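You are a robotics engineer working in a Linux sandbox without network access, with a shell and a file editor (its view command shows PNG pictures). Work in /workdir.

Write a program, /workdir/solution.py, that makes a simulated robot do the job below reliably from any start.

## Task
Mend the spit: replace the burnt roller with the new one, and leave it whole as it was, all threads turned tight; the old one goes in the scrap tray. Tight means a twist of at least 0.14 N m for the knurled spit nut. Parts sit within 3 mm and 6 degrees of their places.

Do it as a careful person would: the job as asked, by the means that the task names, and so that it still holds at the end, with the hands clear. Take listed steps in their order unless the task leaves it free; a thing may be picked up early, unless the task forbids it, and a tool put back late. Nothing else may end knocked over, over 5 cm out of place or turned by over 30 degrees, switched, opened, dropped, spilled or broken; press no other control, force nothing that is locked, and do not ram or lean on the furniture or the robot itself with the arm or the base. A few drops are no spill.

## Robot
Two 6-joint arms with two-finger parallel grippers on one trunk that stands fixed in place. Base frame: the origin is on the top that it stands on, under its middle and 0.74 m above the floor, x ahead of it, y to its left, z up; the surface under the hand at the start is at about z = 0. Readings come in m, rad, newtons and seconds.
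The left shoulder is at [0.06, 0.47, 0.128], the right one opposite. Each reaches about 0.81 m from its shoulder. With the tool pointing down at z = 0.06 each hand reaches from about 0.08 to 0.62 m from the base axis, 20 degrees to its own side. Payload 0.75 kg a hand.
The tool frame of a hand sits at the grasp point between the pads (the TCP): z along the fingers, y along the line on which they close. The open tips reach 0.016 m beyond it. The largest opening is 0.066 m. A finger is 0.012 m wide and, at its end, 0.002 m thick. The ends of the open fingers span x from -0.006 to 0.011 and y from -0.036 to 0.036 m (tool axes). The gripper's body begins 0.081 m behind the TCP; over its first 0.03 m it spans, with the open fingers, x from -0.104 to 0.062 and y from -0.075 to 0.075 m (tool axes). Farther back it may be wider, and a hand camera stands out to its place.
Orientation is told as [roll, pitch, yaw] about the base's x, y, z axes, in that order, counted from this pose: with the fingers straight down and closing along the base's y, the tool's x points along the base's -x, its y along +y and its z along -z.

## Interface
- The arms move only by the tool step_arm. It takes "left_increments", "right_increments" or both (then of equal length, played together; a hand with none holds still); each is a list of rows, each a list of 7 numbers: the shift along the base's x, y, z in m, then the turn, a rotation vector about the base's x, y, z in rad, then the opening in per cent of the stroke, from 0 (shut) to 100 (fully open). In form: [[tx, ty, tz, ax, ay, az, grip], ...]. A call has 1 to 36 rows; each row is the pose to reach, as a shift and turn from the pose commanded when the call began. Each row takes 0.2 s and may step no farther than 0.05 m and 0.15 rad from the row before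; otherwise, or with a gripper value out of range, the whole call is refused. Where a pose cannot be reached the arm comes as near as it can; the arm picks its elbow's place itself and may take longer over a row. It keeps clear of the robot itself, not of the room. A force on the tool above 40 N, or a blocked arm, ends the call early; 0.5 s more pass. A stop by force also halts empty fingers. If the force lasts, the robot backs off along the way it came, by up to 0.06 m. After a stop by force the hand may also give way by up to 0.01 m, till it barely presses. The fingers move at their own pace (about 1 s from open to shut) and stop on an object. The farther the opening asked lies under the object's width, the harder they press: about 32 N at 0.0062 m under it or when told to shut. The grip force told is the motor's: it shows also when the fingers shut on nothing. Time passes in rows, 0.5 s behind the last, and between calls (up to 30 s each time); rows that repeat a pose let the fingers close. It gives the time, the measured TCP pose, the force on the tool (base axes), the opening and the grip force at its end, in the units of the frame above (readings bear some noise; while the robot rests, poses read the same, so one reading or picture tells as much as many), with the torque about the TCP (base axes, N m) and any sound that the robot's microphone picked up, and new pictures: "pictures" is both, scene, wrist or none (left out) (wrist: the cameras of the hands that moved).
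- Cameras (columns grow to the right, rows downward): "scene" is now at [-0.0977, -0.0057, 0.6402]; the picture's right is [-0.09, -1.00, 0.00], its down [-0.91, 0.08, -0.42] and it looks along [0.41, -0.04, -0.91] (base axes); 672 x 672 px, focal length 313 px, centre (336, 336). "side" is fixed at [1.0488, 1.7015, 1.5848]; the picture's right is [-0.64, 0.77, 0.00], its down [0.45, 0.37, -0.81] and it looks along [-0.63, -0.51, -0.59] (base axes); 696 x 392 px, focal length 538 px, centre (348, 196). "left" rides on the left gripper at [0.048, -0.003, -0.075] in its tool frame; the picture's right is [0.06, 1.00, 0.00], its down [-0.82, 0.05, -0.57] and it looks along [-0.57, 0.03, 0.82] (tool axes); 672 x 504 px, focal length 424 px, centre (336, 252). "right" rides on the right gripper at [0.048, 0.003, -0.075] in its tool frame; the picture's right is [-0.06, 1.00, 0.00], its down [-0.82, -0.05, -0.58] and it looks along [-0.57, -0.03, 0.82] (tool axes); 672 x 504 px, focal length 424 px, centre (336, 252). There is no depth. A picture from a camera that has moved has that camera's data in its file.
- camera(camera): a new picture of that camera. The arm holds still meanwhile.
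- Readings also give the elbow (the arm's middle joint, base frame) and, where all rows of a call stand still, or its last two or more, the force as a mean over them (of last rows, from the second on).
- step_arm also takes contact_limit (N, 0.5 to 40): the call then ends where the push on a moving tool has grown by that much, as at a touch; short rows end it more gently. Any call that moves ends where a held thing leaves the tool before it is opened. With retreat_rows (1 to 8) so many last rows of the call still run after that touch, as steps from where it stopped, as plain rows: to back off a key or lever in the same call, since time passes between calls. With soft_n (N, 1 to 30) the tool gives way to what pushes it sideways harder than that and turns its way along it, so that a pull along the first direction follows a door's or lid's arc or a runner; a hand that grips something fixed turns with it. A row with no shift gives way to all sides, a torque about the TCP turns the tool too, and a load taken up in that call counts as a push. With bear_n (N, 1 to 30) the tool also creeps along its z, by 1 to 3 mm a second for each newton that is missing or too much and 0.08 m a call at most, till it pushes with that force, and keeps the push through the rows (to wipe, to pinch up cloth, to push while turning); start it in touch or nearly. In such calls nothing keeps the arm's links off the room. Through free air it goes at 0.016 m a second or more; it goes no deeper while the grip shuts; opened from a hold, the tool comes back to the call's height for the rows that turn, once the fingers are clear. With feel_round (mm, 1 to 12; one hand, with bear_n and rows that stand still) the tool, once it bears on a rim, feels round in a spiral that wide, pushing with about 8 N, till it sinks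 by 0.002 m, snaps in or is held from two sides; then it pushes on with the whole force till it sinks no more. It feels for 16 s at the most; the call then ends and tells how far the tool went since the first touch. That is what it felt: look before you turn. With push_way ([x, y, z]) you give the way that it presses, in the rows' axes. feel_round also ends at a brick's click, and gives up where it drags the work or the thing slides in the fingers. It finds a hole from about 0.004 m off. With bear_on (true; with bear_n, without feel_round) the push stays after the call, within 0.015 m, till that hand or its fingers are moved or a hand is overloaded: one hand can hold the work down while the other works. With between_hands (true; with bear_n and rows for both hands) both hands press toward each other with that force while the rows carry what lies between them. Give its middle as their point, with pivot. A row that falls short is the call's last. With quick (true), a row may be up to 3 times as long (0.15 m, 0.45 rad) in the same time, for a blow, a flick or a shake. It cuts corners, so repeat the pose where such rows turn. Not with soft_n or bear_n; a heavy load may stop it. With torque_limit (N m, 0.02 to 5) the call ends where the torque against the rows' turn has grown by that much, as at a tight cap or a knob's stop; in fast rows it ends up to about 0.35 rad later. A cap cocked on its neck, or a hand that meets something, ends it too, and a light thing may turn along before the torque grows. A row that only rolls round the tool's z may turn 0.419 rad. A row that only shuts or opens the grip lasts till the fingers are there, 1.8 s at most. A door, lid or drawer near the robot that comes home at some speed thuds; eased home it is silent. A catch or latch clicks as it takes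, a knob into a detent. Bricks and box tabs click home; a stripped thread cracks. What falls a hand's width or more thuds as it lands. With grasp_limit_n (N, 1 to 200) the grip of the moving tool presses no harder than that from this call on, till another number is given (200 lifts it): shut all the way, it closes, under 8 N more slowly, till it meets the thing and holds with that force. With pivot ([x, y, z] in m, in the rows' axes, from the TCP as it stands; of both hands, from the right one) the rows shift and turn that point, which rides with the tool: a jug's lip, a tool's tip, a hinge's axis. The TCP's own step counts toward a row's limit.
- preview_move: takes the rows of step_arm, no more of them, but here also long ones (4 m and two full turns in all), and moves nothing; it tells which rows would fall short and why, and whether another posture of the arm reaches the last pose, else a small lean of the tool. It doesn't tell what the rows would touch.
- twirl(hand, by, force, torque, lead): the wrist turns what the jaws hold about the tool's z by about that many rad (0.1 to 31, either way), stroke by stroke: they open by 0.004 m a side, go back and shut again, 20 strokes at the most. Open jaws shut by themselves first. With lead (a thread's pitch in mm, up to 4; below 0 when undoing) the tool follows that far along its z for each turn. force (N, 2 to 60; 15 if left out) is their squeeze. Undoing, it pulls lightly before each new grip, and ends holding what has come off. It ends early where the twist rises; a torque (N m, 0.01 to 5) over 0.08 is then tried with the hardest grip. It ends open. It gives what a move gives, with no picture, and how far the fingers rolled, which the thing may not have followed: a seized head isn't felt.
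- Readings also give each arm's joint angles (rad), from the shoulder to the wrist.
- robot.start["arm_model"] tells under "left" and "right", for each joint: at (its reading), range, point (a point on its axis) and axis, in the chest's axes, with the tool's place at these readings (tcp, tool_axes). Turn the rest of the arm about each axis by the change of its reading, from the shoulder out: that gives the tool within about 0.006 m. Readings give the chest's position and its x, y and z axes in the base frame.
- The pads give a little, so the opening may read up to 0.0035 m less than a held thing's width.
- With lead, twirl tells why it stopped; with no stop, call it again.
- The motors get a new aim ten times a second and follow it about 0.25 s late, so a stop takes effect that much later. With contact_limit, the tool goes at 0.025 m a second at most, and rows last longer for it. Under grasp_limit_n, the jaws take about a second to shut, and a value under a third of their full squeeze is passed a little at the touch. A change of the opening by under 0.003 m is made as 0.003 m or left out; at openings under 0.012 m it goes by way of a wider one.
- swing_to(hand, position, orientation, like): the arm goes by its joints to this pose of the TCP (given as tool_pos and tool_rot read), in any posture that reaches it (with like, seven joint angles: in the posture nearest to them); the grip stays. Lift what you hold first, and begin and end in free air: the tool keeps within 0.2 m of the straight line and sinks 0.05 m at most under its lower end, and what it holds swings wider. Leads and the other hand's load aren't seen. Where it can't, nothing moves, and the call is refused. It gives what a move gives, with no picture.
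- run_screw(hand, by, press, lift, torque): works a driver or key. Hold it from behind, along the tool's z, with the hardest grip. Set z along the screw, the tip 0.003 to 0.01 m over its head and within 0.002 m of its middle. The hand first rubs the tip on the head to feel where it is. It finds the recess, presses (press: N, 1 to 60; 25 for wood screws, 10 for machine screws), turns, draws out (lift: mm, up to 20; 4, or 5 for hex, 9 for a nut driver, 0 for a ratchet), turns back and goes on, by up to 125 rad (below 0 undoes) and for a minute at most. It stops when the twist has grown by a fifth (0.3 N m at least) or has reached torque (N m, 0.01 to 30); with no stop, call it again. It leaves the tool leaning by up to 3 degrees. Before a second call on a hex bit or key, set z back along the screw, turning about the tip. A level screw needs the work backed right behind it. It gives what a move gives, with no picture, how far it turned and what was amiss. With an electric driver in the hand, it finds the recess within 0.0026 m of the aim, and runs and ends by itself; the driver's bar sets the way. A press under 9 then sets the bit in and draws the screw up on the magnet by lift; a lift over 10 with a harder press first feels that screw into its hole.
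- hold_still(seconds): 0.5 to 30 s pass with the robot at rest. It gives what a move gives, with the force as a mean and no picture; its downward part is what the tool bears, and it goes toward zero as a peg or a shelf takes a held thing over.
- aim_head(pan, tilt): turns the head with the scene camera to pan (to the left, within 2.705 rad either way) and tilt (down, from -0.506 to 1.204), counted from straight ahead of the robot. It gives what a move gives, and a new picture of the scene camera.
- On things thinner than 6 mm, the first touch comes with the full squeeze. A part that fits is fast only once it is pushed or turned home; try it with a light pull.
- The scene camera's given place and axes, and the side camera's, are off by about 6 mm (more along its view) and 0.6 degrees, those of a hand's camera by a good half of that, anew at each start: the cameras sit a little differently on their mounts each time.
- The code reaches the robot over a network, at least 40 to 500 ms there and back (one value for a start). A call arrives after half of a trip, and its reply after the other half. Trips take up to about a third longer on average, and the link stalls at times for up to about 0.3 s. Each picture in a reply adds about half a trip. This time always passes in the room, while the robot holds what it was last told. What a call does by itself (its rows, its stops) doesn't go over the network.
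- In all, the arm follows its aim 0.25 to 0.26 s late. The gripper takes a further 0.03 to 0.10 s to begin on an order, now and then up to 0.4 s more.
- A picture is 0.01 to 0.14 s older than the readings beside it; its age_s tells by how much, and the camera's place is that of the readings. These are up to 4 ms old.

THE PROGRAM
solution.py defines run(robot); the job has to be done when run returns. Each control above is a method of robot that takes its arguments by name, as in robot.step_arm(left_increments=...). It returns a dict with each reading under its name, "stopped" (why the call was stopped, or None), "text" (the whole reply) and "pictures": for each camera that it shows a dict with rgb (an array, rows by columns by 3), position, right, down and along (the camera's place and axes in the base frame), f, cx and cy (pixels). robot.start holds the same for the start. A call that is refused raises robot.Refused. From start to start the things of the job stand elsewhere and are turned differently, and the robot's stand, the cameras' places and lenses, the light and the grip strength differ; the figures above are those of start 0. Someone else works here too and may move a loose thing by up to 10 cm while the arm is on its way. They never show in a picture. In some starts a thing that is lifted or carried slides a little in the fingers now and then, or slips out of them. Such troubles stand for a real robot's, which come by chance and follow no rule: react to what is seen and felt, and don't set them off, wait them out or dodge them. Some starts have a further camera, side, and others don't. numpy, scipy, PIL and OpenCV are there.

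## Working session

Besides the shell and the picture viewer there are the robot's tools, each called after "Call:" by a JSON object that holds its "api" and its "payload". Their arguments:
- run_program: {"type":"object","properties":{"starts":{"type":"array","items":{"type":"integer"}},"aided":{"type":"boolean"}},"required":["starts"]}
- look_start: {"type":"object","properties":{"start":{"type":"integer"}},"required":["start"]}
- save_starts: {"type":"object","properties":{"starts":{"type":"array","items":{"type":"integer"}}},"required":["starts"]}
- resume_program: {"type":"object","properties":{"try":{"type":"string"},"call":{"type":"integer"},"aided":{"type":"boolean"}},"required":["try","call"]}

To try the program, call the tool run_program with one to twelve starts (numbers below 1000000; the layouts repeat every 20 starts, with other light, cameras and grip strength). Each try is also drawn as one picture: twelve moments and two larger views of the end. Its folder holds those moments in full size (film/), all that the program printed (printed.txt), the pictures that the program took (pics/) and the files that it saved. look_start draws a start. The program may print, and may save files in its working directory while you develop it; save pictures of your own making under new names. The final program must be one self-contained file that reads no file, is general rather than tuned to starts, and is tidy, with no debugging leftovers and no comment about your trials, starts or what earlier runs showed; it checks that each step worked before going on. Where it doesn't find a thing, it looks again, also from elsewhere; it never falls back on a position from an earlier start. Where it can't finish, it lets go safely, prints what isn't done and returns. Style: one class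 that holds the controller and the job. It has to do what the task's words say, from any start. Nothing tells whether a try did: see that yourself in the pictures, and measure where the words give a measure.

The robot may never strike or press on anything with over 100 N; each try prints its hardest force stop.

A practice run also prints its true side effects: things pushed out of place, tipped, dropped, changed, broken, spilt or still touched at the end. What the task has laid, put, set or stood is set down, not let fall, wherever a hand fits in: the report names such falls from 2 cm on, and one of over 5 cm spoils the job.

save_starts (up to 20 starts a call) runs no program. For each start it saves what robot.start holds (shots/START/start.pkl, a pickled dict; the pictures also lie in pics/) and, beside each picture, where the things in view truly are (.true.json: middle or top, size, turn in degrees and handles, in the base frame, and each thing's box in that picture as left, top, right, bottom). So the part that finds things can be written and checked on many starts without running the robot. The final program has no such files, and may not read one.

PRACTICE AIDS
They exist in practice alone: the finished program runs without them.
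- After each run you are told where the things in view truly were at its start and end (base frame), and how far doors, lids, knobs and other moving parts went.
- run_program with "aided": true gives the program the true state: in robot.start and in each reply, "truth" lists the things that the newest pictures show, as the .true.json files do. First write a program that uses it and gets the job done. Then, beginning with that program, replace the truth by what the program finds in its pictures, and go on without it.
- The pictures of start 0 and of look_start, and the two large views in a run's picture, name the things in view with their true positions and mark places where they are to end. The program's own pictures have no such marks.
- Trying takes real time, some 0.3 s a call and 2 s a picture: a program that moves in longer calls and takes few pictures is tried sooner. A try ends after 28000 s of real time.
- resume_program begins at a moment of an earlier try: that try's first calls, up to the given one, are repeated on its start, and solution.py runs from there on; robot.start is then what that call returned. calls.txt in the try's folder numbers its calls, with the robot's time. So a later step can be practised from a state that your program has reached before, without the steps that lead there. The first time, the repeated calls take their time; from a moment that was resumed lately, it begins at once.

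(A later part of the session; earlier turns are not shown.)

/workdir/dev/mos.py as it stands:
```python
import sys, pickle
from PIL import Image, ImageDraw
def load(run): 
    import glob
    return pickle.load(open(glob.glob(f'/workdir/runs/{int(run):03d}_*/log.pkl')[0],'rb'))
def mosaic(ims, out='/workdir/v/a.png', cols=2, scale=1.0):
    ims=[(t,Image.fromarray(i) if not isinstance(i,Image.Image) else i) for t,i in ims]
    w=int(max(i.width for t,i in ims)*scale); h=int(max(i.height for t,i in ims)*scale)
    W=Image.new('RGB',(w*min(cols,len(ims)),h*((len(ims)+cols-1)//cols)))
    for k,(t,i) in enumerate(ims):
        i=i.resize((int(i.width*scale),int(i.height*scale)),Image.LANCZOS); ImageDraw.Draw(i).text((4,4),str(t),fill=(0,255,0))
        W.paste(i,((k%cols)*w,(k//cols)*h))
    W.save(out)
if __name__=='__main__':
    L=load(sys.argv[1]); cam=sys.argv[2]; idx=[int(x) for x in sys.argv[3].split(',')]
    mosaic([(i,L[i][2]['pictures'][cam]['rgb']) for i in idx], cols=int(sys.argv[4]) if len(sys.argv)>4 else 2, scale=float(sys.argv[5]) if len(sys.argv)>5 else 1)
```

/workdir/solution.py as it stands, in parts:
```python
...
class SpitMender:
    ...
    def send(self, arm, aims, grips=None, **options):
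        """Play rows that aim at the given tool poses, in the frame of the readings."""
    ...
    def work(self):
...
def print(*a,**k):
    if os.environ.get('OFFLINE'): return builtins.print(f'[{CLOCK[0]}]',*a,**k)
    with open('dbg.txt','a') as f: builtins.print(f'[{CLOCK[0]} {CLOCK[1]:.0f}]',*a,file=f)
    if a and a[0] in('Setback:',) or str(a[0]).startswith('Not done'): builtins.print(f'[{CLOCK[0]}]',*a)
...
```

```bash
cd /workdir; cat runs/020_start127/dbg.txt | cut -c1-230 | grep -v "  miss" | head -230
```

```text
[2 2] STEP survey ()
[19 40] calibrate 13 13 [1.0, 1.0] [0.26 0.09 0.1 ] [ 2.7 -0.  -0.3 -4.6  0.2 -0.2] [-1.5 -0.1  0.1  2.6 -0.8  3.7]
[19 40]    tray 0.8897367
[19 40]    cand [0.26 0.37 0.01] [0.28 0.27] 0.95 0.58
[19 40]    cand [ 0.31 -0.6   0.01] [-0.01 -0.34] 0.7 0.78
[19 40]    cand [0.27 0.37 0.01] [0.28 0.25] 0.82 0.86
[19 40]    cand [0.27 0.38 0.  ] [0.26 0.24] 0.65 0.85
[19 40]    cand [0.27 0.37 0.01] [0.26 0.24] 0.95 0.88
[19 40]    cand [0.27 0.37 0.  ] [0.27 0.24] 0.75 0.89
[19 40] STEP pull_cap ()
[19 40]    clamp left (-0.11361615167880357, array([-0.7 ,  0.2 ,  2.43,  0.93, -1.25, -0.4 ]))
[19 40]    grip cap [('left', -0.55, array([-1.08,  0.26,  1.21,  0.  ,  1.67, -0.04]))] 0.0
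[19 40]    clamp right (-0.9684571591180462, array([ 1.18,  0.46,  1.95, -0.17, -0.84,  0.12]))
[21 55]    spindle 0.89 0.72 [262.37  89.27 226.62] [0.29 0.13]
[24 59]    grasp burnt roller 0.0428
[26 64]    spindle 0.79 0.85 [263.17  87.85 226.11] [ 0.16 -0.14]
[29 68]    grasp cap 0.017
[30 69]    !! ['heard: pop']
[33 75]    park [0.17 0.22 0.  ] [-1.17 -0.01  2.35 -0.    0.8  -0.38]
[35 86]    held cap 0.79 [ 2.92  0.01 19.94] [ 0.51  0.01 -0.22] [-0.04  0.17 -0.  ]
[38 89]    set down [0.45 0.31 2.72]
[41 94]    part cap 0.93 1.0 0.56 [165.25 220.6    0.12] [-0.2   0.29  0.12] [ 0.07 -0.02]
[41 94] STEP transfer ('nut', None)
[41 94]    grip nut [('left', -0.55, array([-1.08,  0.27,  1.26,  0.  ,  1.62, -0.03]))] 0.0
[42 97]    spindle 0.83 0.83 [262.93  88.47 226.08] [ 0.07 -0.16]
[48 103]    spindle 0.74 0.95 [262.95  88.27 225.58] [ 0.27 -0.4 ]
[50 106]    grasp nut 0.0267
[51 108]    twist -2.86 0.43 0.026 [0.15, -0.13, -0.05] None
[54 114]    spindle 0.72 1.0 [261.78  90.24 225.83] [-0.06  0.34]
[57 118]    grasp nut 0.0267
[58 122]    twist -5.78 1.33 0.0262 [0.17, 0.23, -0.01] None
[61 128]    spindle 0.66 0.98 [262.14  89.59 226.57] [0.07 0.16]
[62 130]    grasp nut 0.027
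[63 134]    twist -5.8 2.22 0.0262 [-0.23, -0.15, -0.09] None
[66 140]    spindle 0.68 1.0 [261.83  89.3  226.43] [0.   0.14]
[68 143]    grasp nut 0.0267
[69 147]    twist -5.79 3.12 0.026 [0.07, -0.12, -0.03] None
[72 153]    spindle 0.74 1.0 [261.39  89.45 226.25] [-0.1  0.2]
[74 156]    grasp nut 0.027
[75 160]    twist -5.78 4.02 0.026 [-0.11, 0.0, -0.02] None
[78 166]    spindle 0.75 0.99 [261.87  89.5  226.48] [-0.06  0.19]
[80 169]    grasp nut 0.027
[81 173]    twist -5.78 4.92 0.026 [-0.15, -0.16, -0.1] None
[84 178]    spindle 0.75 1.0 [261.85  89.39 226.41] [-0.    0.13]
[86 181]    grasp nut 0.027
[87 185]    twist -5.78 5.81 0.0262 [-0.04, -0.21, -0.01] None
[90 191]    spindle 0.72 1.0 [261.56  89.27 226.24] [-0.04  0.22]
[92 194]    grasp nut 0.027
[93 196]    twist -2.92 6.25 0.027 [0.04, 0.01, -0.01] None
[94 198]    held nut 0.65 [ 1.97  0.08 22.16] [2.88 0.08 0.04] [-0.06 -1.75 -0.03]
[94 198]    lift test 0.9389671361502347 [0.26 0.09 0.  ] 0.3938053097345133 [0.26 0.09 0.01] 0.7634408602150538
[95 199]    park [0.41 0.11 0.  ] [-0.81  0.64  1.32  0.    1.21  0.24]
[96 202]    held nut 0.64 [ 2.84  0.03 21.07] [ 0.88 -0.06 -1.1 ] [0.03 1.02 0.01]
[99 205]    set down [-0.92 -2.05  3.14]
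[102 209]    part nut 0.86 1.0 0.81 [403.76 107.95   0.1 ] [-0.32  0.    0.1 ] [ 0.01 -0.01]
[102 209] STEP transfer ('disc', None)
[102 209]    grip disc [('left', -0.56, array([-1.08,  0.26,  1.3 ,  0.  ,  1.58, -0.04]))] 0.0
[103 213]    spindle 0.94 0.89 [262.08  88.24 226.24] [ 0.02 -0.24]
[107 219]    grasp disc 0.033
[108 220]    park [0.37 0.44 0.  ] [-0.1   0.1   2.21 -0.    0.84 -0.1 ]
[109 223]    held disc 0.98 [ 3.69  0.07 19.91] [-0.85  0.07 -0.08] [-0.17 -0.63  0.  ]
[112 226]    set down [1.14 0.27 3.46]
[115 230]    part disc 0.9 1.0 0.84 [365.38 440.41   1.58] [-0.76  0.14  1.58] [-0.13 -0.01]
[115 230] STEP transfer ('small roller', None)
[115 230]    grip small roller [('left', -0.55, array([-1.08,  0.26,  1.36,  0.  ,  1.52, -0.04]))] 0.0
[116 235]    spindle 0.98 1.0 [262.69  88.01 226.12] [ 0.31 -0.29]
[119 240]    grasp small roller 0.0355
[120 242]    park [0.3  0.52 0.  ] [ 0.19 -0.1   2.42 -0.    0.83 -0.07]
[121 246]    held small roller 0.82 [ 2.09  0.06 27.57] [-0.4   0.06  0.22] [-0.08 -0.2  -0.  ]
[124 249]    set down [ 2.04 -0.71  3.01]
[127 253]    part small roller 0.95 1.0 0.75 [301.35 514.07   0.79] [-0.68 -0.22  0.79] [ 0.14 -0.26]
[127 253] STEP transfer ('burnt roller', 'tray')
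[127 253]    grip burnt roller [('left', -0.56, array([-1.08,  0.27,  1.45,  0.  ,  1.42, -0.04]))] 0.0
[128 258]    spindle 0.92 1.0 [262.29  88.72 225.85] [ 0.26 -0.28]
[132 264]    grasp burnt roller 0.043
[134 270]    held burnt roller 0.68 [ 1.84  0.08 29.79] [-0.62  0.08 -0.23] [-0.23  0.05  0.  ]
[134 270]    tray red 0.9901786 0.7291666666666666
[137 274]    set down [ 0.43 -0.62  3.25]
[140 278]    part burnt roller 0.95 1.0 0.58 [377.39 247.98   4.  ] [-0.85  0.17 -0.  ] [ 0.11 -0.09]
[140 278]    tray red 1.0 0.75
[140 278] STEP transfer ('new roller', 'spit')
[140 278]    grip new roller [('left', -0.64, array([-0.15,  0.01,  2.33, -0.32,  1.05,  0.04]))] 0.0
[141 280]    part new roller 0.87 1.0 0.84 [260.98 367.29  10.28] [-11.02  -5.64   5.13] [16.94 15.38]
[144 285]    grasp new roller 0.0432
[146 291]    held new roller 0.78 [ 2.93  0.15 28.76] [-1.2   0.15  0.12] [-0.65 -0.75 -0.01]
[146 291]    spindle 0.97 0.86 [261.38  89.31 226.36] [-0.26  0.04]
[149 294]    lowered 0.212 [ 0.65 -0.71 -3.8 ]
[150 296]    lowered 0.197 [-0.34 -0.95 -2.96]
[151 298]    lowered 0.122 [-0.19 -1.22  2.57]
[154 303]    spindle 0.88 1.0 [261.63  89.03 226.15] [ 0.08 -0.22]
[154 303] STEP transfer ('small roller', 'spit')
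[154 303]    grip small roller [('left', -0.73, array([ 0.18, -0.11,  2.42,  0.01,  0.83, -0.09]))] 0.0
[155 308]    part small roller 0.95 1.0 0.77 [301.14 513.95   0.67] [-0.21 -0.12 -0.12] [ 0.08 -0.35]
[158 313]    grasp small roller 0.035
[160 319]    held small roller 0.78 [ 1.74  0.01 29.56] [-0.82  0.01 -0.18] [ 0.2   0.03 -0.01]
[160 319]    spindle 0.91 0.98 [261.95  88.64 226.34] [-0.03 -0.15]
[163 323]    lowered 0.212 [-0.57 -1.33 -2.88]
[164 324]    lowered 0.197 [-0.89 -0.58 -2.47]
[165 326]    lowered 0.154 [-0.   -0.14  2.51]
[168 330]    spindle 0.84 1.0 [261.82  89.21 226.13] [0.06 0.02]
[168 330] STEP transfer ('disc', 'spit')
[168 330]    grip disc [('left', -0.67, array([-0.1 ,  0.1 ,  2.21,  0.  ,  0.83, -0.1 ]))] 0.0
[169 335]    part disc 0.86 1.0 0.85 [364.62 440.21   1.82] [-0.76 -0.21  0.24] [-0.14 -0.01]
[173 340]    grasp disc 0.033
[175 345]    held disc 0.84 [ 4.31  0.05 19.94] [-2.64  0.05  1.54] [-0.01 -0.5   0.02]
[175 345]    spindle 0.8 1.0 [261.74  89.41 225.85] [ 0.01 -0.08]
[178 348]    lowered 0.212 [-0.04 -0.54 -2.51]
[179 349]    lowered 0.197 [ 1.16 -1.04 -0.49]
[180 350]    lowered 0.186 [ 0.56 -1.29  2.66]
[183 354]    spindle 0.77 0.81 [262.75  88.57 226.28] [ 0.43 -0.34]
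[183 354] STEP transfer ('nut', 'spit')
[183 354]    grip nut [('left', -0.36, array([-0.81,  0.63,  1.33, -0.  ,  1.18,  0.23]))] 0.0
[184 358]    part nut 0.85 1.0 0.8 [404.45 107.99   0.12] [0.69 0.04 0.01] [ 0.01 -0.01]
[190 365]    grasp nut 0.0262
[192 370]    held nut 0.69 [ 5.12  0.05 19.55] [ 0.7   0.05 -1.14] [0.   0.45 0.  ]
[192 370]    spindle 0.77 0.9 [262.63  88.52 226.06] [ 0.48 -0.32]
[194 372]    lowered 0.212 [ 0.92 -0.2  -1.56]
[195 373]    lowered 0.2022 [ 0.49 -0.39  4.06]
[196 377]    twist 2.93 5.56 0.0262 [0.21, 0.14, 0.05] None
[199 382]    spindle 0.78 0.84 [262.15  89.08 226.42] [ 0.19 -0.12]
[199 382] STEP screw_tight ()
[199 382]    grip nut [('left', -0.56, array([-1.08,  0.26,  1.26,  0.  ,  1.62, -0.04]))] 0.0
[200 384]    spindle 0.78 0.9 [262.31  89.29 226.06] [ 0.22 -0.1 ]
[205 390]    spindle 0.77 1.0 [261.97  90.17 225.8 ] [0.06 0.35]
[207 394]    grasp nut 0.0267
[208 398]    twist 5.8 4.66 0.0262 [-0.03, -0.07, 0.08] None
[211 403]    spindle 0.75 0.94 [261.68  89.93 226.07] [0.08 0.29]
[213 407]    grasp nut 0.0267
[214 410]    twist 5.79 3.76 0.026 [-0.13, -0.06, 0.05] None
[217 417]    spindle 0.68 0.98 [261.9   89.8  226.13] [0.21 0.11]
[219 420]    grasp nut 0.027
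[220 423]    twist 5.78 2.86 0.0262 [-0.05, 0.02, 0.04] None
[223 429]    spindle 0.72 0.95 [261.73  89.9  225.91] [0.07 0.35]
[225 432]    grasp nut 0.0267
[226 436]    twist 5.78 1.97 0.0262 [0.27, -0.03, 0.07] None
[229 442]    spindle 0.69 0.94 [261.6   90.06 225.92] [0.03 0.32]
[231 445]    grasp nut 0.0267
[232 449]    twist 5.79 1.07 0.0262 [-0.22, -0.04, 0.01] None
[235 455]    spindle 0.66 0.96 [261.86  90.33 225.8 ] [0.04 0.49]
[237 458]    grasp nut 0.0267
[238 462]    twist 5.78 0.17 0.0262 [0.19, 0.0, 0.05] None
[241 468]    spindle 0.67 0.94 [261.74  90.24 225.67] [0.02 0.46]
[242 470]    grasp nut 0.0267
[243 472]    !! ['stopped in row 6 (left hand): the torque grew by the amount asked; the commanded pose is now the measured one']
[243 472]    twist 0.95 0.05 0.027 [-0.11, -0.06, -0.02] stopped in row 6 (left hand): the torque grew by the amount asked; the commanded pose is now the measured one
[246 475]    spindle 0.76 1.0 [262.08  88.94 226.3 ] [ 0.2  -0.24]
[251 480]    grasp nut 0.0257
[252 482]    !! ['stopped in row 7 (left hand): the torque grew by the amount asked; the commanded pose is now the measured one']
[252 482]    twist 0.19 0.04 0.026 [-0.26, -0.03, -0.04] stopped in row 7 (left hand): the torque grew by the amount asked; the commanded pose is now the measured one
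[255 487]    spindle 0.75 0.86 [262.13  89.16 226.25] [ 0.13 -0.11]
[255 487] STEP transfer ('cap', 'spit')
[255 487]    grip cap [('left', -0.42, array([-1.17, -0.01,  2.34, -0.  ,  0.8 , -0.38]))] 0.0
[256 490]    part cap 0.9 1.0 0.51 [165.12 220.81   0.12] [-0.12  0.2  -0.01] [0.09 0.01]
[263 497]    grasp cap 0.017
[265 502]    held cap 0.8 [ 2.55  0.08 24.44] [-0.72  0.08  0.09] [-0.21  0.05  0.  ]
[265 502]    spindle 0.78 0.85 [262.58  88.9  226.4 ] [ 0.21 -0.04]
[271 508]    lowered 0.21 [0.37 0.16 3.86]
[272 509]    !! ['heard: snap']
[272 509]    push 0.008 [ 0.24 -0.92  7.63] heard: snap
[275 513]    spindle 0.74 0.85 [262.22  89.28 226.17] [ 0.13 -0.22]
[276 516] END ['large roller', 'new roller', 'small roller', 'disc', 'nut', 'cap'] True True
```

View /workdir/runs/020_start127/film.png

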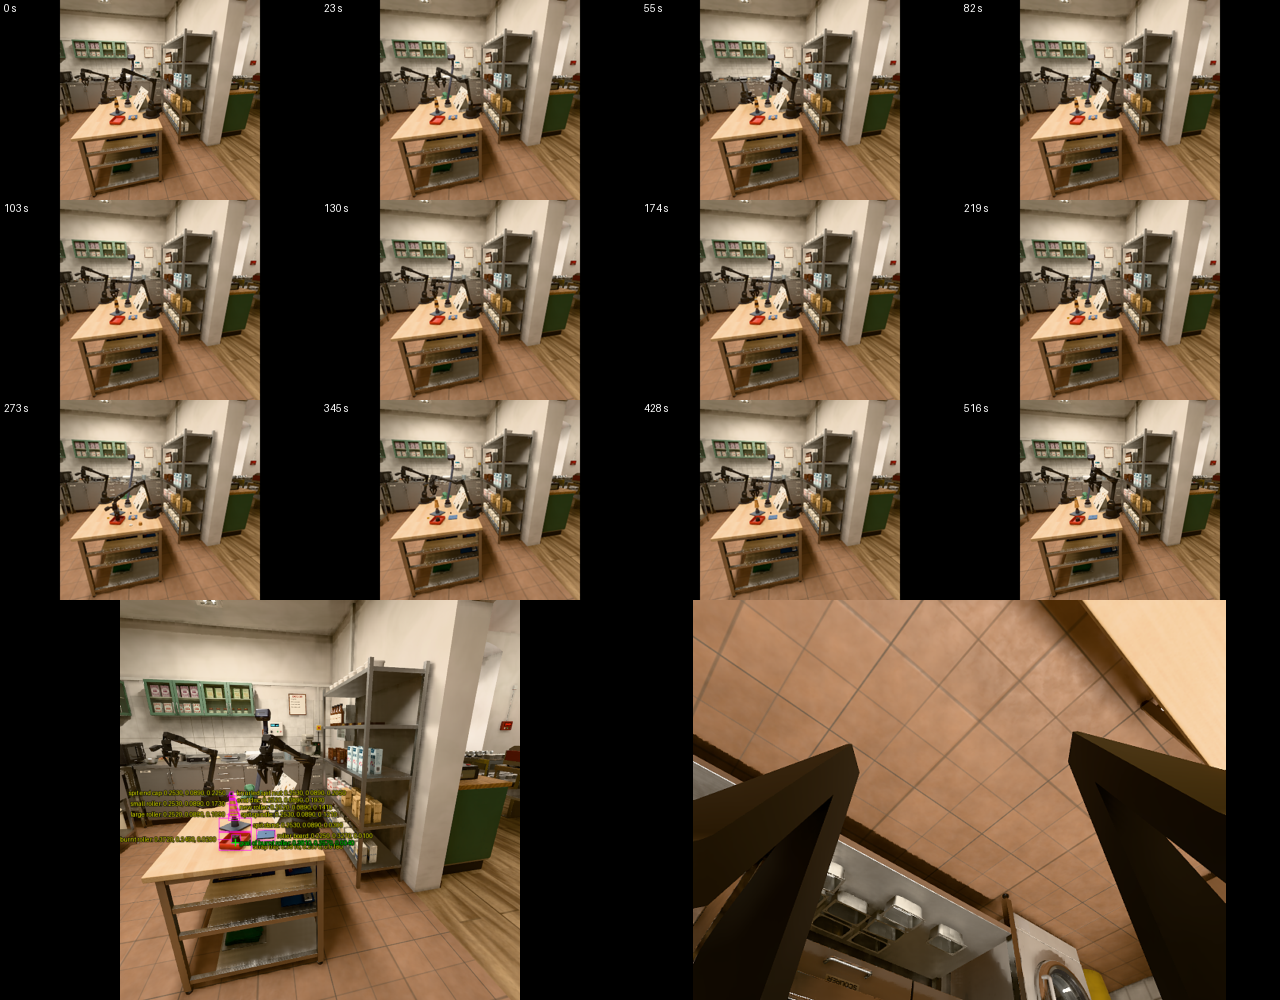

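```bash
cd /workdir; for s in 121; do echo == $s; cat runs/020_start$s/dbg.txt | cut -c1-200 | awk -F'[][ ]' '$2>=250' ; done
```

```text
== 121
[250 496]       miss [0.33 0.24 1.68]
[251 499]    grasp nut 0.0273
[252 501]    !! ['stopped in row 8 (left hand): the torque grew by the amount asked; the commanded pose is now the measured one']
[252 501]    twist 1.87 0.04 0.0269 [-0.12, -0.16, -0.03] stopped in row 8 (left hand): the torque grew by the amount asked; the commanded pose is now the measured one
[255 505]    spindle 0.74 0.84 [142.43  56.24 227.2 ] [0.18 0.14]
[255 505]       miss [1.03 4.28 7.39]
[256 506]       miss [2.14 2.69 4.59]
[257 507]       miss [1.82 2.33 3.17]
[258 508]       miss [1.81 2.13 2.97]
[260 511]    grasp nut 0.0048
[260 511] Setback: the fingers haven't got the nut
[262 514] STEP screw_tight ()
[262 514]    grip nut [('left', -0.44, array([-1.31,  0.16,  1.4 , -0.14,  1.5 ,  1.05]))] 9.0
[263 516]    spindle 0.83 0.56 [142.41  56.67 226.78] [0.18 0.31]
[265 518]       miss [ 2.85 -0.86  7.31]
[266 519]       miss [ 2.92 -0.37  5.36]
[267 520]       miss [ 2.94 -0.27  5.29]
[268 521]       miss [ 2.84 -0.27  5.49]
[272 527]    spindle 0.71 1.0 [142.6   57.37 226.44] [0.38 0.44]
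[272 527]       miss [ 3.06 -3.9  13.48]
[273 528]       miss [ 1.49 -0.14  5.95]
[274 529]       miss [2.   0.06 6.06]
[275 530]       miss [2.52 0.25 6.17]
[277 534]    grasp nut 0.0048
[277 534] Setback: the fingers haven't got the nut
[279 537] STEP screw_tight ()
[279 537]    grip nut [('left', -0.44, array([-1.31,  0.16,  1.41, -0.14,  1.49,  1.05]))] 9.0
[280 541]    spindle 0.7 0.61 [142.43  55.93 226.45] [0.17 0.26]
[282 543]       miss [ 2.78 -0.63  5.69]
[283 544]       miss [ 2.72 -0.75  3.14]
[284 545]       miss [ 2.83 -0.14  2.04]
[285 546]       miss [1.73 1.56 3.75]
[289 552]    spindle 0.69 1.0 [142.65  56.84 226.51] [0.48 0.35]
[289 552]       miss [ 3.94 -5.26  5.34]
[290 553]       miss [ 4.18 -0.45  2.04]
[291 554]       miss [3.28 0.37 1.83]
[292 554]       miss [3.18 0.47 1.83]
[294 558]    grasp nut 0.0265
[295 560]    !! ['stopped in row 6 (left hand): the torque grew by the amount asked; the commanded pose is now the measured one']
[295 560]    twist 0.77 -0.06 0.0275 [-0.17, -0.08, -0.09] stopped in row 6 (left hand): the torque grew by the amount asked; the commanded pose is now the measured one
[298 565]    spindle 0.74 0.84 [142.51  55.57 226.83] [ 0.23 -0.03]
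[298 565]       miss [3.09 4.39 9.08]
[299 566]       miss [ 0.19  1.11 -1.43]
[300 568]    grasp nut 0.0273
[301 572]    !! ['stopped in row 13 (left hand): the torque grew by the amount asked; the commanded pose is now the measured one']
[301 572]    twist 0.46 -0.11 0.0258 [-0.19, -0.17, 0.05] stopped in row 13 (left hand): the torque grew by the amount asked; the commanded pose is now the measured one
[304 576]    spindle 0.66 0.5 [142.02  56.3  226.49] [0.05 0.49]
[304 576] STEP transfer ('cap', 'spit')
[304 576]    grip cap [('left', -0.31, array([-1.09,  0.53,  1.51, -0.04,  0.94,  0.24]))] 9.0
[305 580]    part cap 0.88 1.0 0.83 [285.44  25.7    0.09] [-0.34  0.25  0.01] [0.08 0.01]
[307 583] Setback: the fingers don't get down to the cap
[308 584] STEP transfer ('cap', 'spit')
[308 584]    grip cap [('left', -0.31, array([-1.09,  0.53,  1.52, -0.04,  0.94,  0.24]))] 9.0
[309 585]    part cap 0.89 0.87 0.78 [285.34  25.76   0.09] [-0.1   0.07 -0.  ] [0.1  0.03]
[311 588]       miss [0.58 2.24 9.43]
[312 589]       miss [ 1.   -0.31  7.97]
[313 590]       miss [ 1.09 -0.53  7.98]
[314 591]       miss [ 1.09 -0.53  7.88]
[316 594]    grasp cap 0.0168
[318 600]    held cap 0.92 [ 6.61 -0.35 26.57] [-0.3  -0.35 -0.33] [ 0.87 -0.29 -0.15]
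[318 600]    spindle 0.71 0.63 [142.32  56.17 226.31] [0.03 0.23]
[319 601]       miss [-0.46 -1.17  5.45]
[320 602]       miss [ 0.9  -1.22 -0.19]
[321 603]       miss [ 0.01 -0.12 -0.63]
[322 604]    lowered 0.21 [ 0.61 -0.55  5.57]
[323 606]    !! ['heard: snap']
[323 606]    push 0.008 [ 0.77 -2.11  9.52] heard: snap
[326 610]    spindle 0.64 0.44 [142.48  55.93 226.37] [ 0.22 -0.24]
[327 613] END ['large roller', 'new roller', 'small roller', 'disc', 'nut', 'cap'] True True
```

```bash
cd /workdir; for s in 128; do echo == $s; cat runs/020_start$s/dbg.txt | cut -c1-200 | awk -F'[][ ]' '$2>=255' ; done
```

```text
== 128
[255 491]    grasp nut 0.0267
[256 493]    !! ['stopped in row 7 (right hand): the torque grew by the amount asked; the commanded pose is now the measured one']
[256 493]    twist 1.12 0.02 0.0274 [-0.08, 0.01, -0.03] stopped in row 7 (right hand): the torque grew by the amount asked; the commanded pose is now the measured one
[259 498]    spindle 0.68 1.0 [316.34 -61.81 225.49] [-0.37  0.5 ]
[259 498]       miss [-6.36 -4.35 15.98]
[260 499]       miss [-2.4  -3.11  7.4 ]
[261 500]       miss [-0.85 -2.99  7.41]
[262 500]       miss [-0.53 -2.67  7.63]
[264 503]    grasp nut 0.0043
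[264 503] Setback: the fingers haven't got the nut
[266 506] STEP screw_tight ()
[266 506]    grip nut [('right', 0.07, array([ 1.02,  0.45,  0.97,  0.  ,  1.72, -1.6 ]))] 0.0
[267 508]    spindle 0.75 0.91 [315.82 -61.67 225.87] [-0.27  0.65]
[269 511]       miss [-0.41 -0.01  5.57]
[270 512]       miss [ 0.38 -1.66  2.89]
[271 512]       miss [-0.3  -0.83  5.83]
[272 513]       miss [ 0.02 -0.53  6.64]
[276 518]    spindle 0.74 0.93 [316.08 -61.75 225.74] [-0.38  0.75]
[276 518]       miss [-4.33  1.93  5.08]
[277 519]       miss [ 0.68 -0.94  4.65]
[278 520]       miss [0.08 0.01 3.17]
[279 520]       miss [0.07 0.21 1.77]
[280 523]    grasp nut 0.0268
[281 524]    !! ['stopped in row 4 (right hand): the torque grew by the amount asked; the commanded pose is now the measured one']
[281 524]    twist 0.18 0.02 0.0274 [0.13, -0.11, -0.19] stopped in row 4 (right hand): the torque grew by the amount asked; the commanded pose is now the measured one
[284 528]    spindle 0.67 0.95 [315.76 -62.05 225.37] [-0.42  0.75]
[284 528]       miss [1.51 0.7  6.36]
[285 528]       miss [-0.09  1.88 -1.83]
[286 529]       miss [ 0.72 -0.42 -1.51]
[287 531]    grasp nut 0.0268
[288 536]    !! ['stopped in row 17 (right hand): the torque grew by the amount asked; the commanded pose is now the measured one']
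[288 536]    twist 0.6 -0.06 0.0258 [-0.19, 0.02, -0.05] stopped in row 17 (right hand): the torque grew by the amount asked; the commanded pose is now the measured one
[291 540]    spindle 0.75 0.85 [315.86 -62.13 225.9 ] [-0.3   0.63]
[291 540] STEP transfer ('cap', 'spit')
[291 540]    grip cap [('right', -0.63, array([ 1.21,  0.17,  2.1 , -0.  ,  0.87, -0.36]))] 0.0
[292 543]    part cap 0.89 1.0 0.7 [ 179.51 -155.8     0.01] [-0.15  0.03 -0.01] [-0.04  0.  ]
[294 546] Setback: the fingers don't get down to the cap
[295 547] STEP transfer ('cap', 'spit')
[295 547]    grip cap [('right', -0.63, array([ 1.21,  0.17,  2.1 , -0.  ,  0.87, -0.36]))] 0.0
[296 548]    part cap 0.89 1.0 0.66 [ 179.48 -155.99    0.03] [-0.03 -0.19  0.03] [-0.08  0.01]
[298 551]       miss [0.01 0.33 8.28]
[299 551]       miss [1.47 4.24 7.63]
[300 552]       miss [-0.09 -0.52  3.45]
[301 553]       miss [1.09 2.47 6.58]
[303 556]    grasp cap 0.0166
[305 561]    held cap 0.88 [ 2.26  0.13 24.19] [-0.77  0.13  0.66] [-0.21 -0.42 -0.  ]
[305 561]    spindle 0.68 0.78 [315.7  -62.34 225.82] [-0.31  0.41]
[306 562]       miss [3.77 5.45 1.69]
[307 563]       miss [ 2.93  5.38 -1.05]
[308 564]       miss [ 2.44  3.33 -0.49]
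[309 565]       miss [0.66 1.24 0.98]
[311 567]    lowered 0.21 [ 2.17  3.49 15.71]
[311 567] Setback: the cap doesn't go over the spindle
[312 568]    park [ 0.18 -0.15  0.  ] [ 1.21  0.17  2.09 -0.01  0.89 -0.35]
[313 571]    held cap 0.97 [ 2.03  0.18 24.83] [-0.22  0.04  0.64] [-0.22  0.66  0.  ]
[316 575]    set down [ 0.43 -0.43  3.71]
[319 579]    part cap 0.85 1.0 0.65 [ 179.62 -156.2     0.06] [-0.81 -0.77  0.06] [-0.02 -0.  ]
[319 579] STEP transfer ('cap', 'spit')
[319 579]    grip cap [('right', -0.63, array([ 1.21,  0.17,  2.1 , -0.  ,  0.87, -0.36]))] 0.0
[320 580]    part cap 0.88 1.0 0.67 [ 179.71 -156.36    0.01] [ 0.09 -0.17 -0.05] [-0.07 -0.02]
[322 583]       miss [-0.41 -1.52  5.33]
[323 584]       miss [ 0.02 -0.35  3.82]
[324 584]       miss [0.97 1.72 3.32]
[325 585]       miss [-0.72 -2.6  -0.23]
[327 588]    grasp cap 0.0166
[329 593]    held cap 0.62 [ 2.95  0.01 20.27] [-0.6   0.01  0.47] [ 0.14 -1.15  0.  ]
[329 593]    spindle 0.68 0.77 [316.18 -62.26 225.76] [-0.59  0.35]
[330 594]       miss [3.67 4.7  2.66]
[331 595]       miss [ 3.94  5.65 -4.2 ]
[332 596]       miss [ 4.03  5.75 -4.81]
[333 597]       miss [ 3.98  5.59 -6.42]
[335 599]    lowered 0.21 [ 2.31  3.95 16.15]
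[335 599] Setback: the cap doesn't go over the spindle
[335 599] END ['large roller', 'new roller', 'small roller', 'disc', 'nut'] True True
```

```bash
cd /workdir; ls -la runs/020_start128 | head -20; ls runs/020_start128/pics | head -5; ls runs/020_start128/pics | wc -l; du -sh runs; df -h /workdir | tail -1; head -c 1500 runs/020_start128/calls.txt
```

```text
total 36128
drwxr-xr-x  4 agent agent     4096 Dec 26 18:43 .
drwxr-xr-x 51 agent agent     4096 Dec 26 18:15 ..
-rw-r--r--  1 agent agent     6875 Jan  1  1970 calls.txt
-rw-r--r--  1 agent agent    15877 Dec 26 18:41 dbg.txt
drwxr-xr-x  2 agent agent     4096 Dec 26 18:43 film
-rw-r--r--  1 agent agent  1034357 Jan  1  1970 film.png
-rw-r--r--  1 agent agent 35838260 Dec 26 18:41 log.pkl
drwxr-xr-x  2 agent agent     4096 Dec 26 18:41 pics
-rw-r--r--  1 agent agent      202 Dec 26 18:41 printed.txt
-rw-r--r--  1 agent agent    66800 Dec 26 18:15 solution.py
000_left.json
000_left.png
000_right.json
000_right.png
000_scene.json
150
1.2G	runs
/dev/vda        252G  2.7G   79G   4% /
1 0.8 s swing_to
2 1.6 s swing_to
3 3.8 s step_arm
4 5.4 s step_arm
5 7.0 s step_arm
6 9.3 s step_arm
7 11.5 s step_arm
8 12.9 s step_arm
9 14.6 s step_arm
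10 18.7 s step_arm
11 21.4 s step_arm
12 23.4 s step_arm
13 25.5 s step_arm
14 28.4 s step_arm
15 31.8 s step_arm
16 34.4 s step_arm
17 36.7 s step_arm
18 39.1 s step_arm
19 46.4 s step_arm
20 52.8 s step_arm
21 54.3 s step_arm
22 56.0 s step_arm
23 57.4 s step_arm
24 60.6 s step_arm
25 61.5 s step_arm
26 62.7 s step_arm
27 63.5 s step_arm
28 64.2 s step_arm
29 66.2 s step_arm
30 67.5 s step_arm
31 70.5 s step_arm
32 72.2 s step_arm
33 73.6 s step_arm
34 80.1 s step_arm
35 84.7 s step_arm
36 85.7 s step_arm
37 86.9 s step_arm
38 87.9 s step_arm
39 89.9 s step_arm
40 91.5 s step_arm
41 92.4 s step_arm
42 95.9 s step_arm
43 96.8 s step_arm
44 98.2 s step_arm
45 98.9 s step_arm
46 99.7 s step_arm
47 101.3 s step_arm
48 102.1 s step_arm
49 102.9 s step_arm
50 104.7 s step_arm
51 106.1 s step_arm
52 107.7 s step_arm
53 111.3 s step_arm
54 112.0 s step_arm
55 113.0 s step_arm
56 115.1 s step_arm
57 119.7 s step_arm
58 121.2 s step_arm
59 124.8 s step_arm
60 125.6 s step_arm
61 127.7 s step_arm
62 132.2 s step_arm
63 133.8 s step_arm
64 137.3 s step_arm
65 138.1 s step_arm
66 139.0 s step_arm
67 141.2 s step_arm
68 145.1 s step_arm
69 146.6 s step_arm
70 150.2 s step_arm
71 151.0 s step_arm
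72 152.0 s step_arm
73 154.2 s step_arm
74 157.9 s step_arm
75 159.7 s step_arm
76 163.4 s step_arm
77 164.2 s step_arm
78 165.1 s step_arm
7
```

```bash
cd /workdir; cat runs/020_start129/dbg.txt | cut -c1-200 | awk -F'[][ ]' '$2>=166 && $2<=225' | grep -v "  miss"; echo; cat runs/020_start124/dbg.txt | cut -c1-200 | grep -E "STEP|park|grip |Setb"
```

```text
[166 344]    lowered 0.122 [-0.07 -0.2   3.09]
[169 350]    spindle 0.9 1.0 [183.14 -15.73 226.  ] [-0.17  0.26]
[169 350] STEP transfer ('small roller', 'spit')
[169 350]    grip small roller [('right', -0.6, array([0.8 , 0.29, 1.87, 0.  , 0.97, 0.02]))] 0.0
[171 357]    part small roller 0.77 1.0 0.68 [ 329.21 -189.73   -0.52] [-0.47  0.25 -0.31] [ 0.09 -0.14]
[175 364]    grasp small roller 0.0346
[176 366]    !! ['stopped in row 5 (right hand): the held thing left the tool; the commanded pose is now the measured one']
[176 366] Setback: the small roller has left the fingers
[178 370] STEP locate ('small roller',)
[182 381]    cand [ 0.34 -0.21  0.  ] [-0.01  0.01] 0.85 0.65
[182 381]    cand [ 0.34 -0.22  0.  ] [-0.01 -0.02] 0.96 0.51
[182 381]    cand [ 0.34 -0.22  0.  ] [ 0.02 -0.02] 0.93 0.57
[182 381]    cand [ 0.35 -0.22  0.  ] [ 0.01 -0.02] 0.87 0.62
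[182 381] STEP transfer ('small roller', 'spit')
[182 381]    grip small roller [('right', -0.61, array([ 0.72,  0.22,  1.97,  0.02,  0.88, -0.07]))] 3.0
[183 385]    part small roller 0.9 1.0 0.65 [ 342.94 -214.34   -0.64] [ 1.26  2.44 -3.55] [ 0.1  -0.17]
[190 395]    grasp small roller 0.0336
[192 399]    held small roller 0.78 [ 5.75 -0.07 32.81] [-0.26 -0.07 -0.16] [ 0.12  0.13 -0.01]
[192 399]    spindle 0.85 1.0 [183.84 -16.78 226.31] [0.06 0.29]
[196 404]    lowered 0.212 [ 1.05  1.4  -0.61]
[197 405]    lowered 0.197 [ 1.05  1.04 -0.75]
[198 407]    lowered 0.154 [-0.81  0.96  3.87]
[201 412]    spindle 0.82 1.0 [183.02 -16.7  226.39] [0.06 0.13]
[201 412] STEP transfer ('disc', 'spit')
[201 412]    grip disc [('right', -0.71, array([ 1.21, -0.06,  2.41,  0.01,  0.73, -0.1 ]))] 3.0
[202 417]    part disc 0.92 1.0 0.88 [ 150.99 -223.9     1.49] [-0.41  0.32  0.37] [-0.06 -0.13]
[209 426]    grasp disc 0.0317
[210 428]    !! ['stopped in row 2 (right hand): the held thing left the tool; the commanded pose is now the measured one']
[210 428] Setback: the disc has left the fingers
[212 432] STEP locate ('disc',)
[216 445]    cand [ 0.15 -0.22  0.  ] [0.01 0.  ] 0.9 0.86
[216 445]    cand [ 0.15 -0.23  0.  ] [-0.01  0.01] 0.93 0.78
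[216 445]    cand [ 0.15 -0.22  0.  ] [0.02 0.01] 0.93 0.91
[216 445]    cand [ 0.16 -0.23  0.  ] [-0.01  0.01] 0.79 0.58
[216 445] STEP transfer ('disc', 'spit')
[216 445]    grip disc [('right', -0.71, array([ 1.21, -0.06,  2.41, -0.01,  0.75, -0.09]))] 3.0
[217 450]    part disc 0.95 1.0 0.88 [ 152.51 -224.47    1.71] [-0.82  2.72 -1.43] [-0.17 -0.37]
[221 456]    grasp disc 0.0317
[223 462]    held disc 0.98 [ 4.42 -0.06 19.15] [-0.27 -0.06  1.2 ] [ 0.02 -0.06 -0.  ]
[223 462]    spindle 0.79 0.72 [183.46 -16.78 226.45] [-0.03  0.13]

[2 2] STEP survey ()
[19 42] STEP pull_cap ()
[19 42]    grip cap [('right', -0.26, array([ 1.28,  0.42,  0.96,  0.  ,  1.65, -0.03]))] 6.0
[19 42]    grip cap [('left', -0.25, array([-1.28,  0.43,  0.96, -0.  ,  1.65,  0.03]))] 6.0
[35 80]    park [0.18 0.14 0.  ] [-1.27  0.21  2.06  0.13  0.85 -1.36]
[43 98] STEP transfer ('nut', None)
[43 98]    grip nut [('left', -0.27, array([-1.27,  0.41,  1.03, -0.  ,  1.59,  0.04]))] 6.0
[103 209]    park [0.33 0.05 0.  ] [-1.    0.65  1.3   0.    1.22  0.05]
[110 220] STEP transfer ('disc', None)
[110 220]    grip disc [('left', -0.29, array([-1.28,  0.4 ,  1.08, -0.  ,  1.55,  0.03]))] 6.0
[115 230]    park [0.45 0.16 0.  ] [-0.68  0.56  1.46 -0.01  1.02  0.11]
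[122 240] STEP transfer ('small roller', None)
[122 240]    grip small roller [('right', -0.2, array([ 1.28,  0.4 ,  1.15,  0.  ,  1.49, -0.03]))] 6.0
[128 255]    park [ 0.22 -0.15  0.  ] [ 1.09  0.14  2.1   0.06  0.81 -0.52]
[135 266] STEP transfer ('burnt roller', 'tray')
[135 266]    grip burnt roller [('right', -0.2, array([ 1.28,  0.4 ,  1.25,  0.  ,  1.38, -0.03]))] 6.0
[141 279] Setback: there is no free place for the burnt roller
[141 279]    park [ 0.34 -0.07  0.  ] [ 0.96  0.52  1.51  0.01  1.   -0.1 ]
[148 290] STEP transfer ('burnt roller', 'tray')
[148 290]    grip burnt roller [('right', -0.5, array([ 0.96,  0.59,  1.38,  0.  ,  1.17, -0.09]))] 0.0
[154 299] Setback: there is no free place for the burnt roller
[154 299]    park [ 0.34 -0.07  0.  ] [ 0.96  0.58  1.38 -0.    1.18 -0.09]
[161 307] STEP transfer ('burnt roller', 'tray')
[161 307]    grip burnt roller [('right', -0.5, array([ 0.96,  0.58,  1.39,  0.  ,  1.17, -0.09]))] 0.0
[167 316] Setback: there is no free place for the burnt roller
[167 316]    park [ 0.34 -0.07  0.  ] [ 0.96  0.58  1.38  0.    1.17 -0.09]
[174 325] STEP transfer ('burnt roller', 'tray')
[174 325]    grip burnt roller [('right', -0.5, array([ 0.96,  0.59,  1.38,  0.  ,  1.17, -0.09]))] 0.0
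[179 332] Setback: there is no free place for the burnt roller
```

```bash
cd /workdir/dev; cat > rp.py <<'E'
"""replay a run offline with its own (or current) code"""
import sys,glob,pickle,os,builtins
os.environ['OFFLINE']='1'
sys.path.insert(0,'/workdir/dev')
import numpy as np, cv2
from mos import mosaic
def rpath(s):
    return sorted(glob.glob(f'/workdir/runs/*_start{s}'))[-1] if isinstance(s,int) or s.isdigit() else s
def stream(s,decode=True):
    L=[]
    with open(rpath(s)+'/log.pkl','rb') as f:
        while True:
            try: L.append(pickle.load(f))
            except EOFError: break
    if decode:
        for n,k,r in L:
            for p in r['pictures'].values(): p['rgb']=cv2.imdecode(p['rgb'],1)
    return L
class Stop(BaseException): pass
class Fake:
    class Refused(Exception): pass
    def __init__(s,L,until=None,hook=None): s.L=L; s.n=0; s.start=L[0][2]; s.until=until; s.hook=hook
    def __getattr__(s,name):
        def call(**k):
            if s.n+1>=len(s.L) or (s.until and s.n>=s.until): raise Stop()
            s.n+=1; n,k0,r=s.L[s.n]; s.G['CLOCK'][0]=s.n
            assert n==name,(s.n,n,name)
            return r
        return call
def load(s,code=None,until=None,quiet=True):
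    L=stream(s); G={'__name__':'sol'}
    exec(open(code or rpath(s)+'/solution.py').read(),G)
    if quiet: G['print']=lambda *a,**k:None
    rb=Fake(L,until); rb.G=G; m=G['SpitMender'](rb)
    return m,G,rb
def play(m):
    try: m.work()
    except Stop: pass
E
cat > sv1.py <<'E'
from rp import *
for s in sys.argv[1:]:
    m,G,rb=load(s); rec=[]; send=m.send
    def spy(arm,aims,grips=None,**o):
        q0=arm.q.copy(); a0=arm.aim; bias=arm.bias.copy(); st=[f.f_code.co_name for f in (sys._getframe(i) for i in range(1,5))]
        try: return send(arm,aims,grips,**o)
        finally:
            path=[]; near=q0
            for a in aims: near=G['inverse'](arm,*a,near); path.append(near)
            rec.append(dict(n=rb.n,arm=arm.name,q0=q0,a0=G['inverse'](arm,*a0,q0),path=np.array(path),q=arm.q.copy(),bias=bias,sag=G['sag'](arm,arm.q)-arm.bias,st=st,held=arm.held and arm.held.name,out=arm.way_out is not None,o=o,t=rb.L[rb.n][2].get('time_s')))
    m.send=spy; play(m); pickle.dump(rec,open(f'/tmp/sv{s}.pkl','wb')); print(s,len(rec))
E
time (python sv1.py 128 121 123 & python sv1.py 127 129 124; wait)
```

```text
128 333
121 325
123 316
127 274
129 329
124 177
real	0m45.814s
user	1m24.259s
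sys	0m1.492s
```

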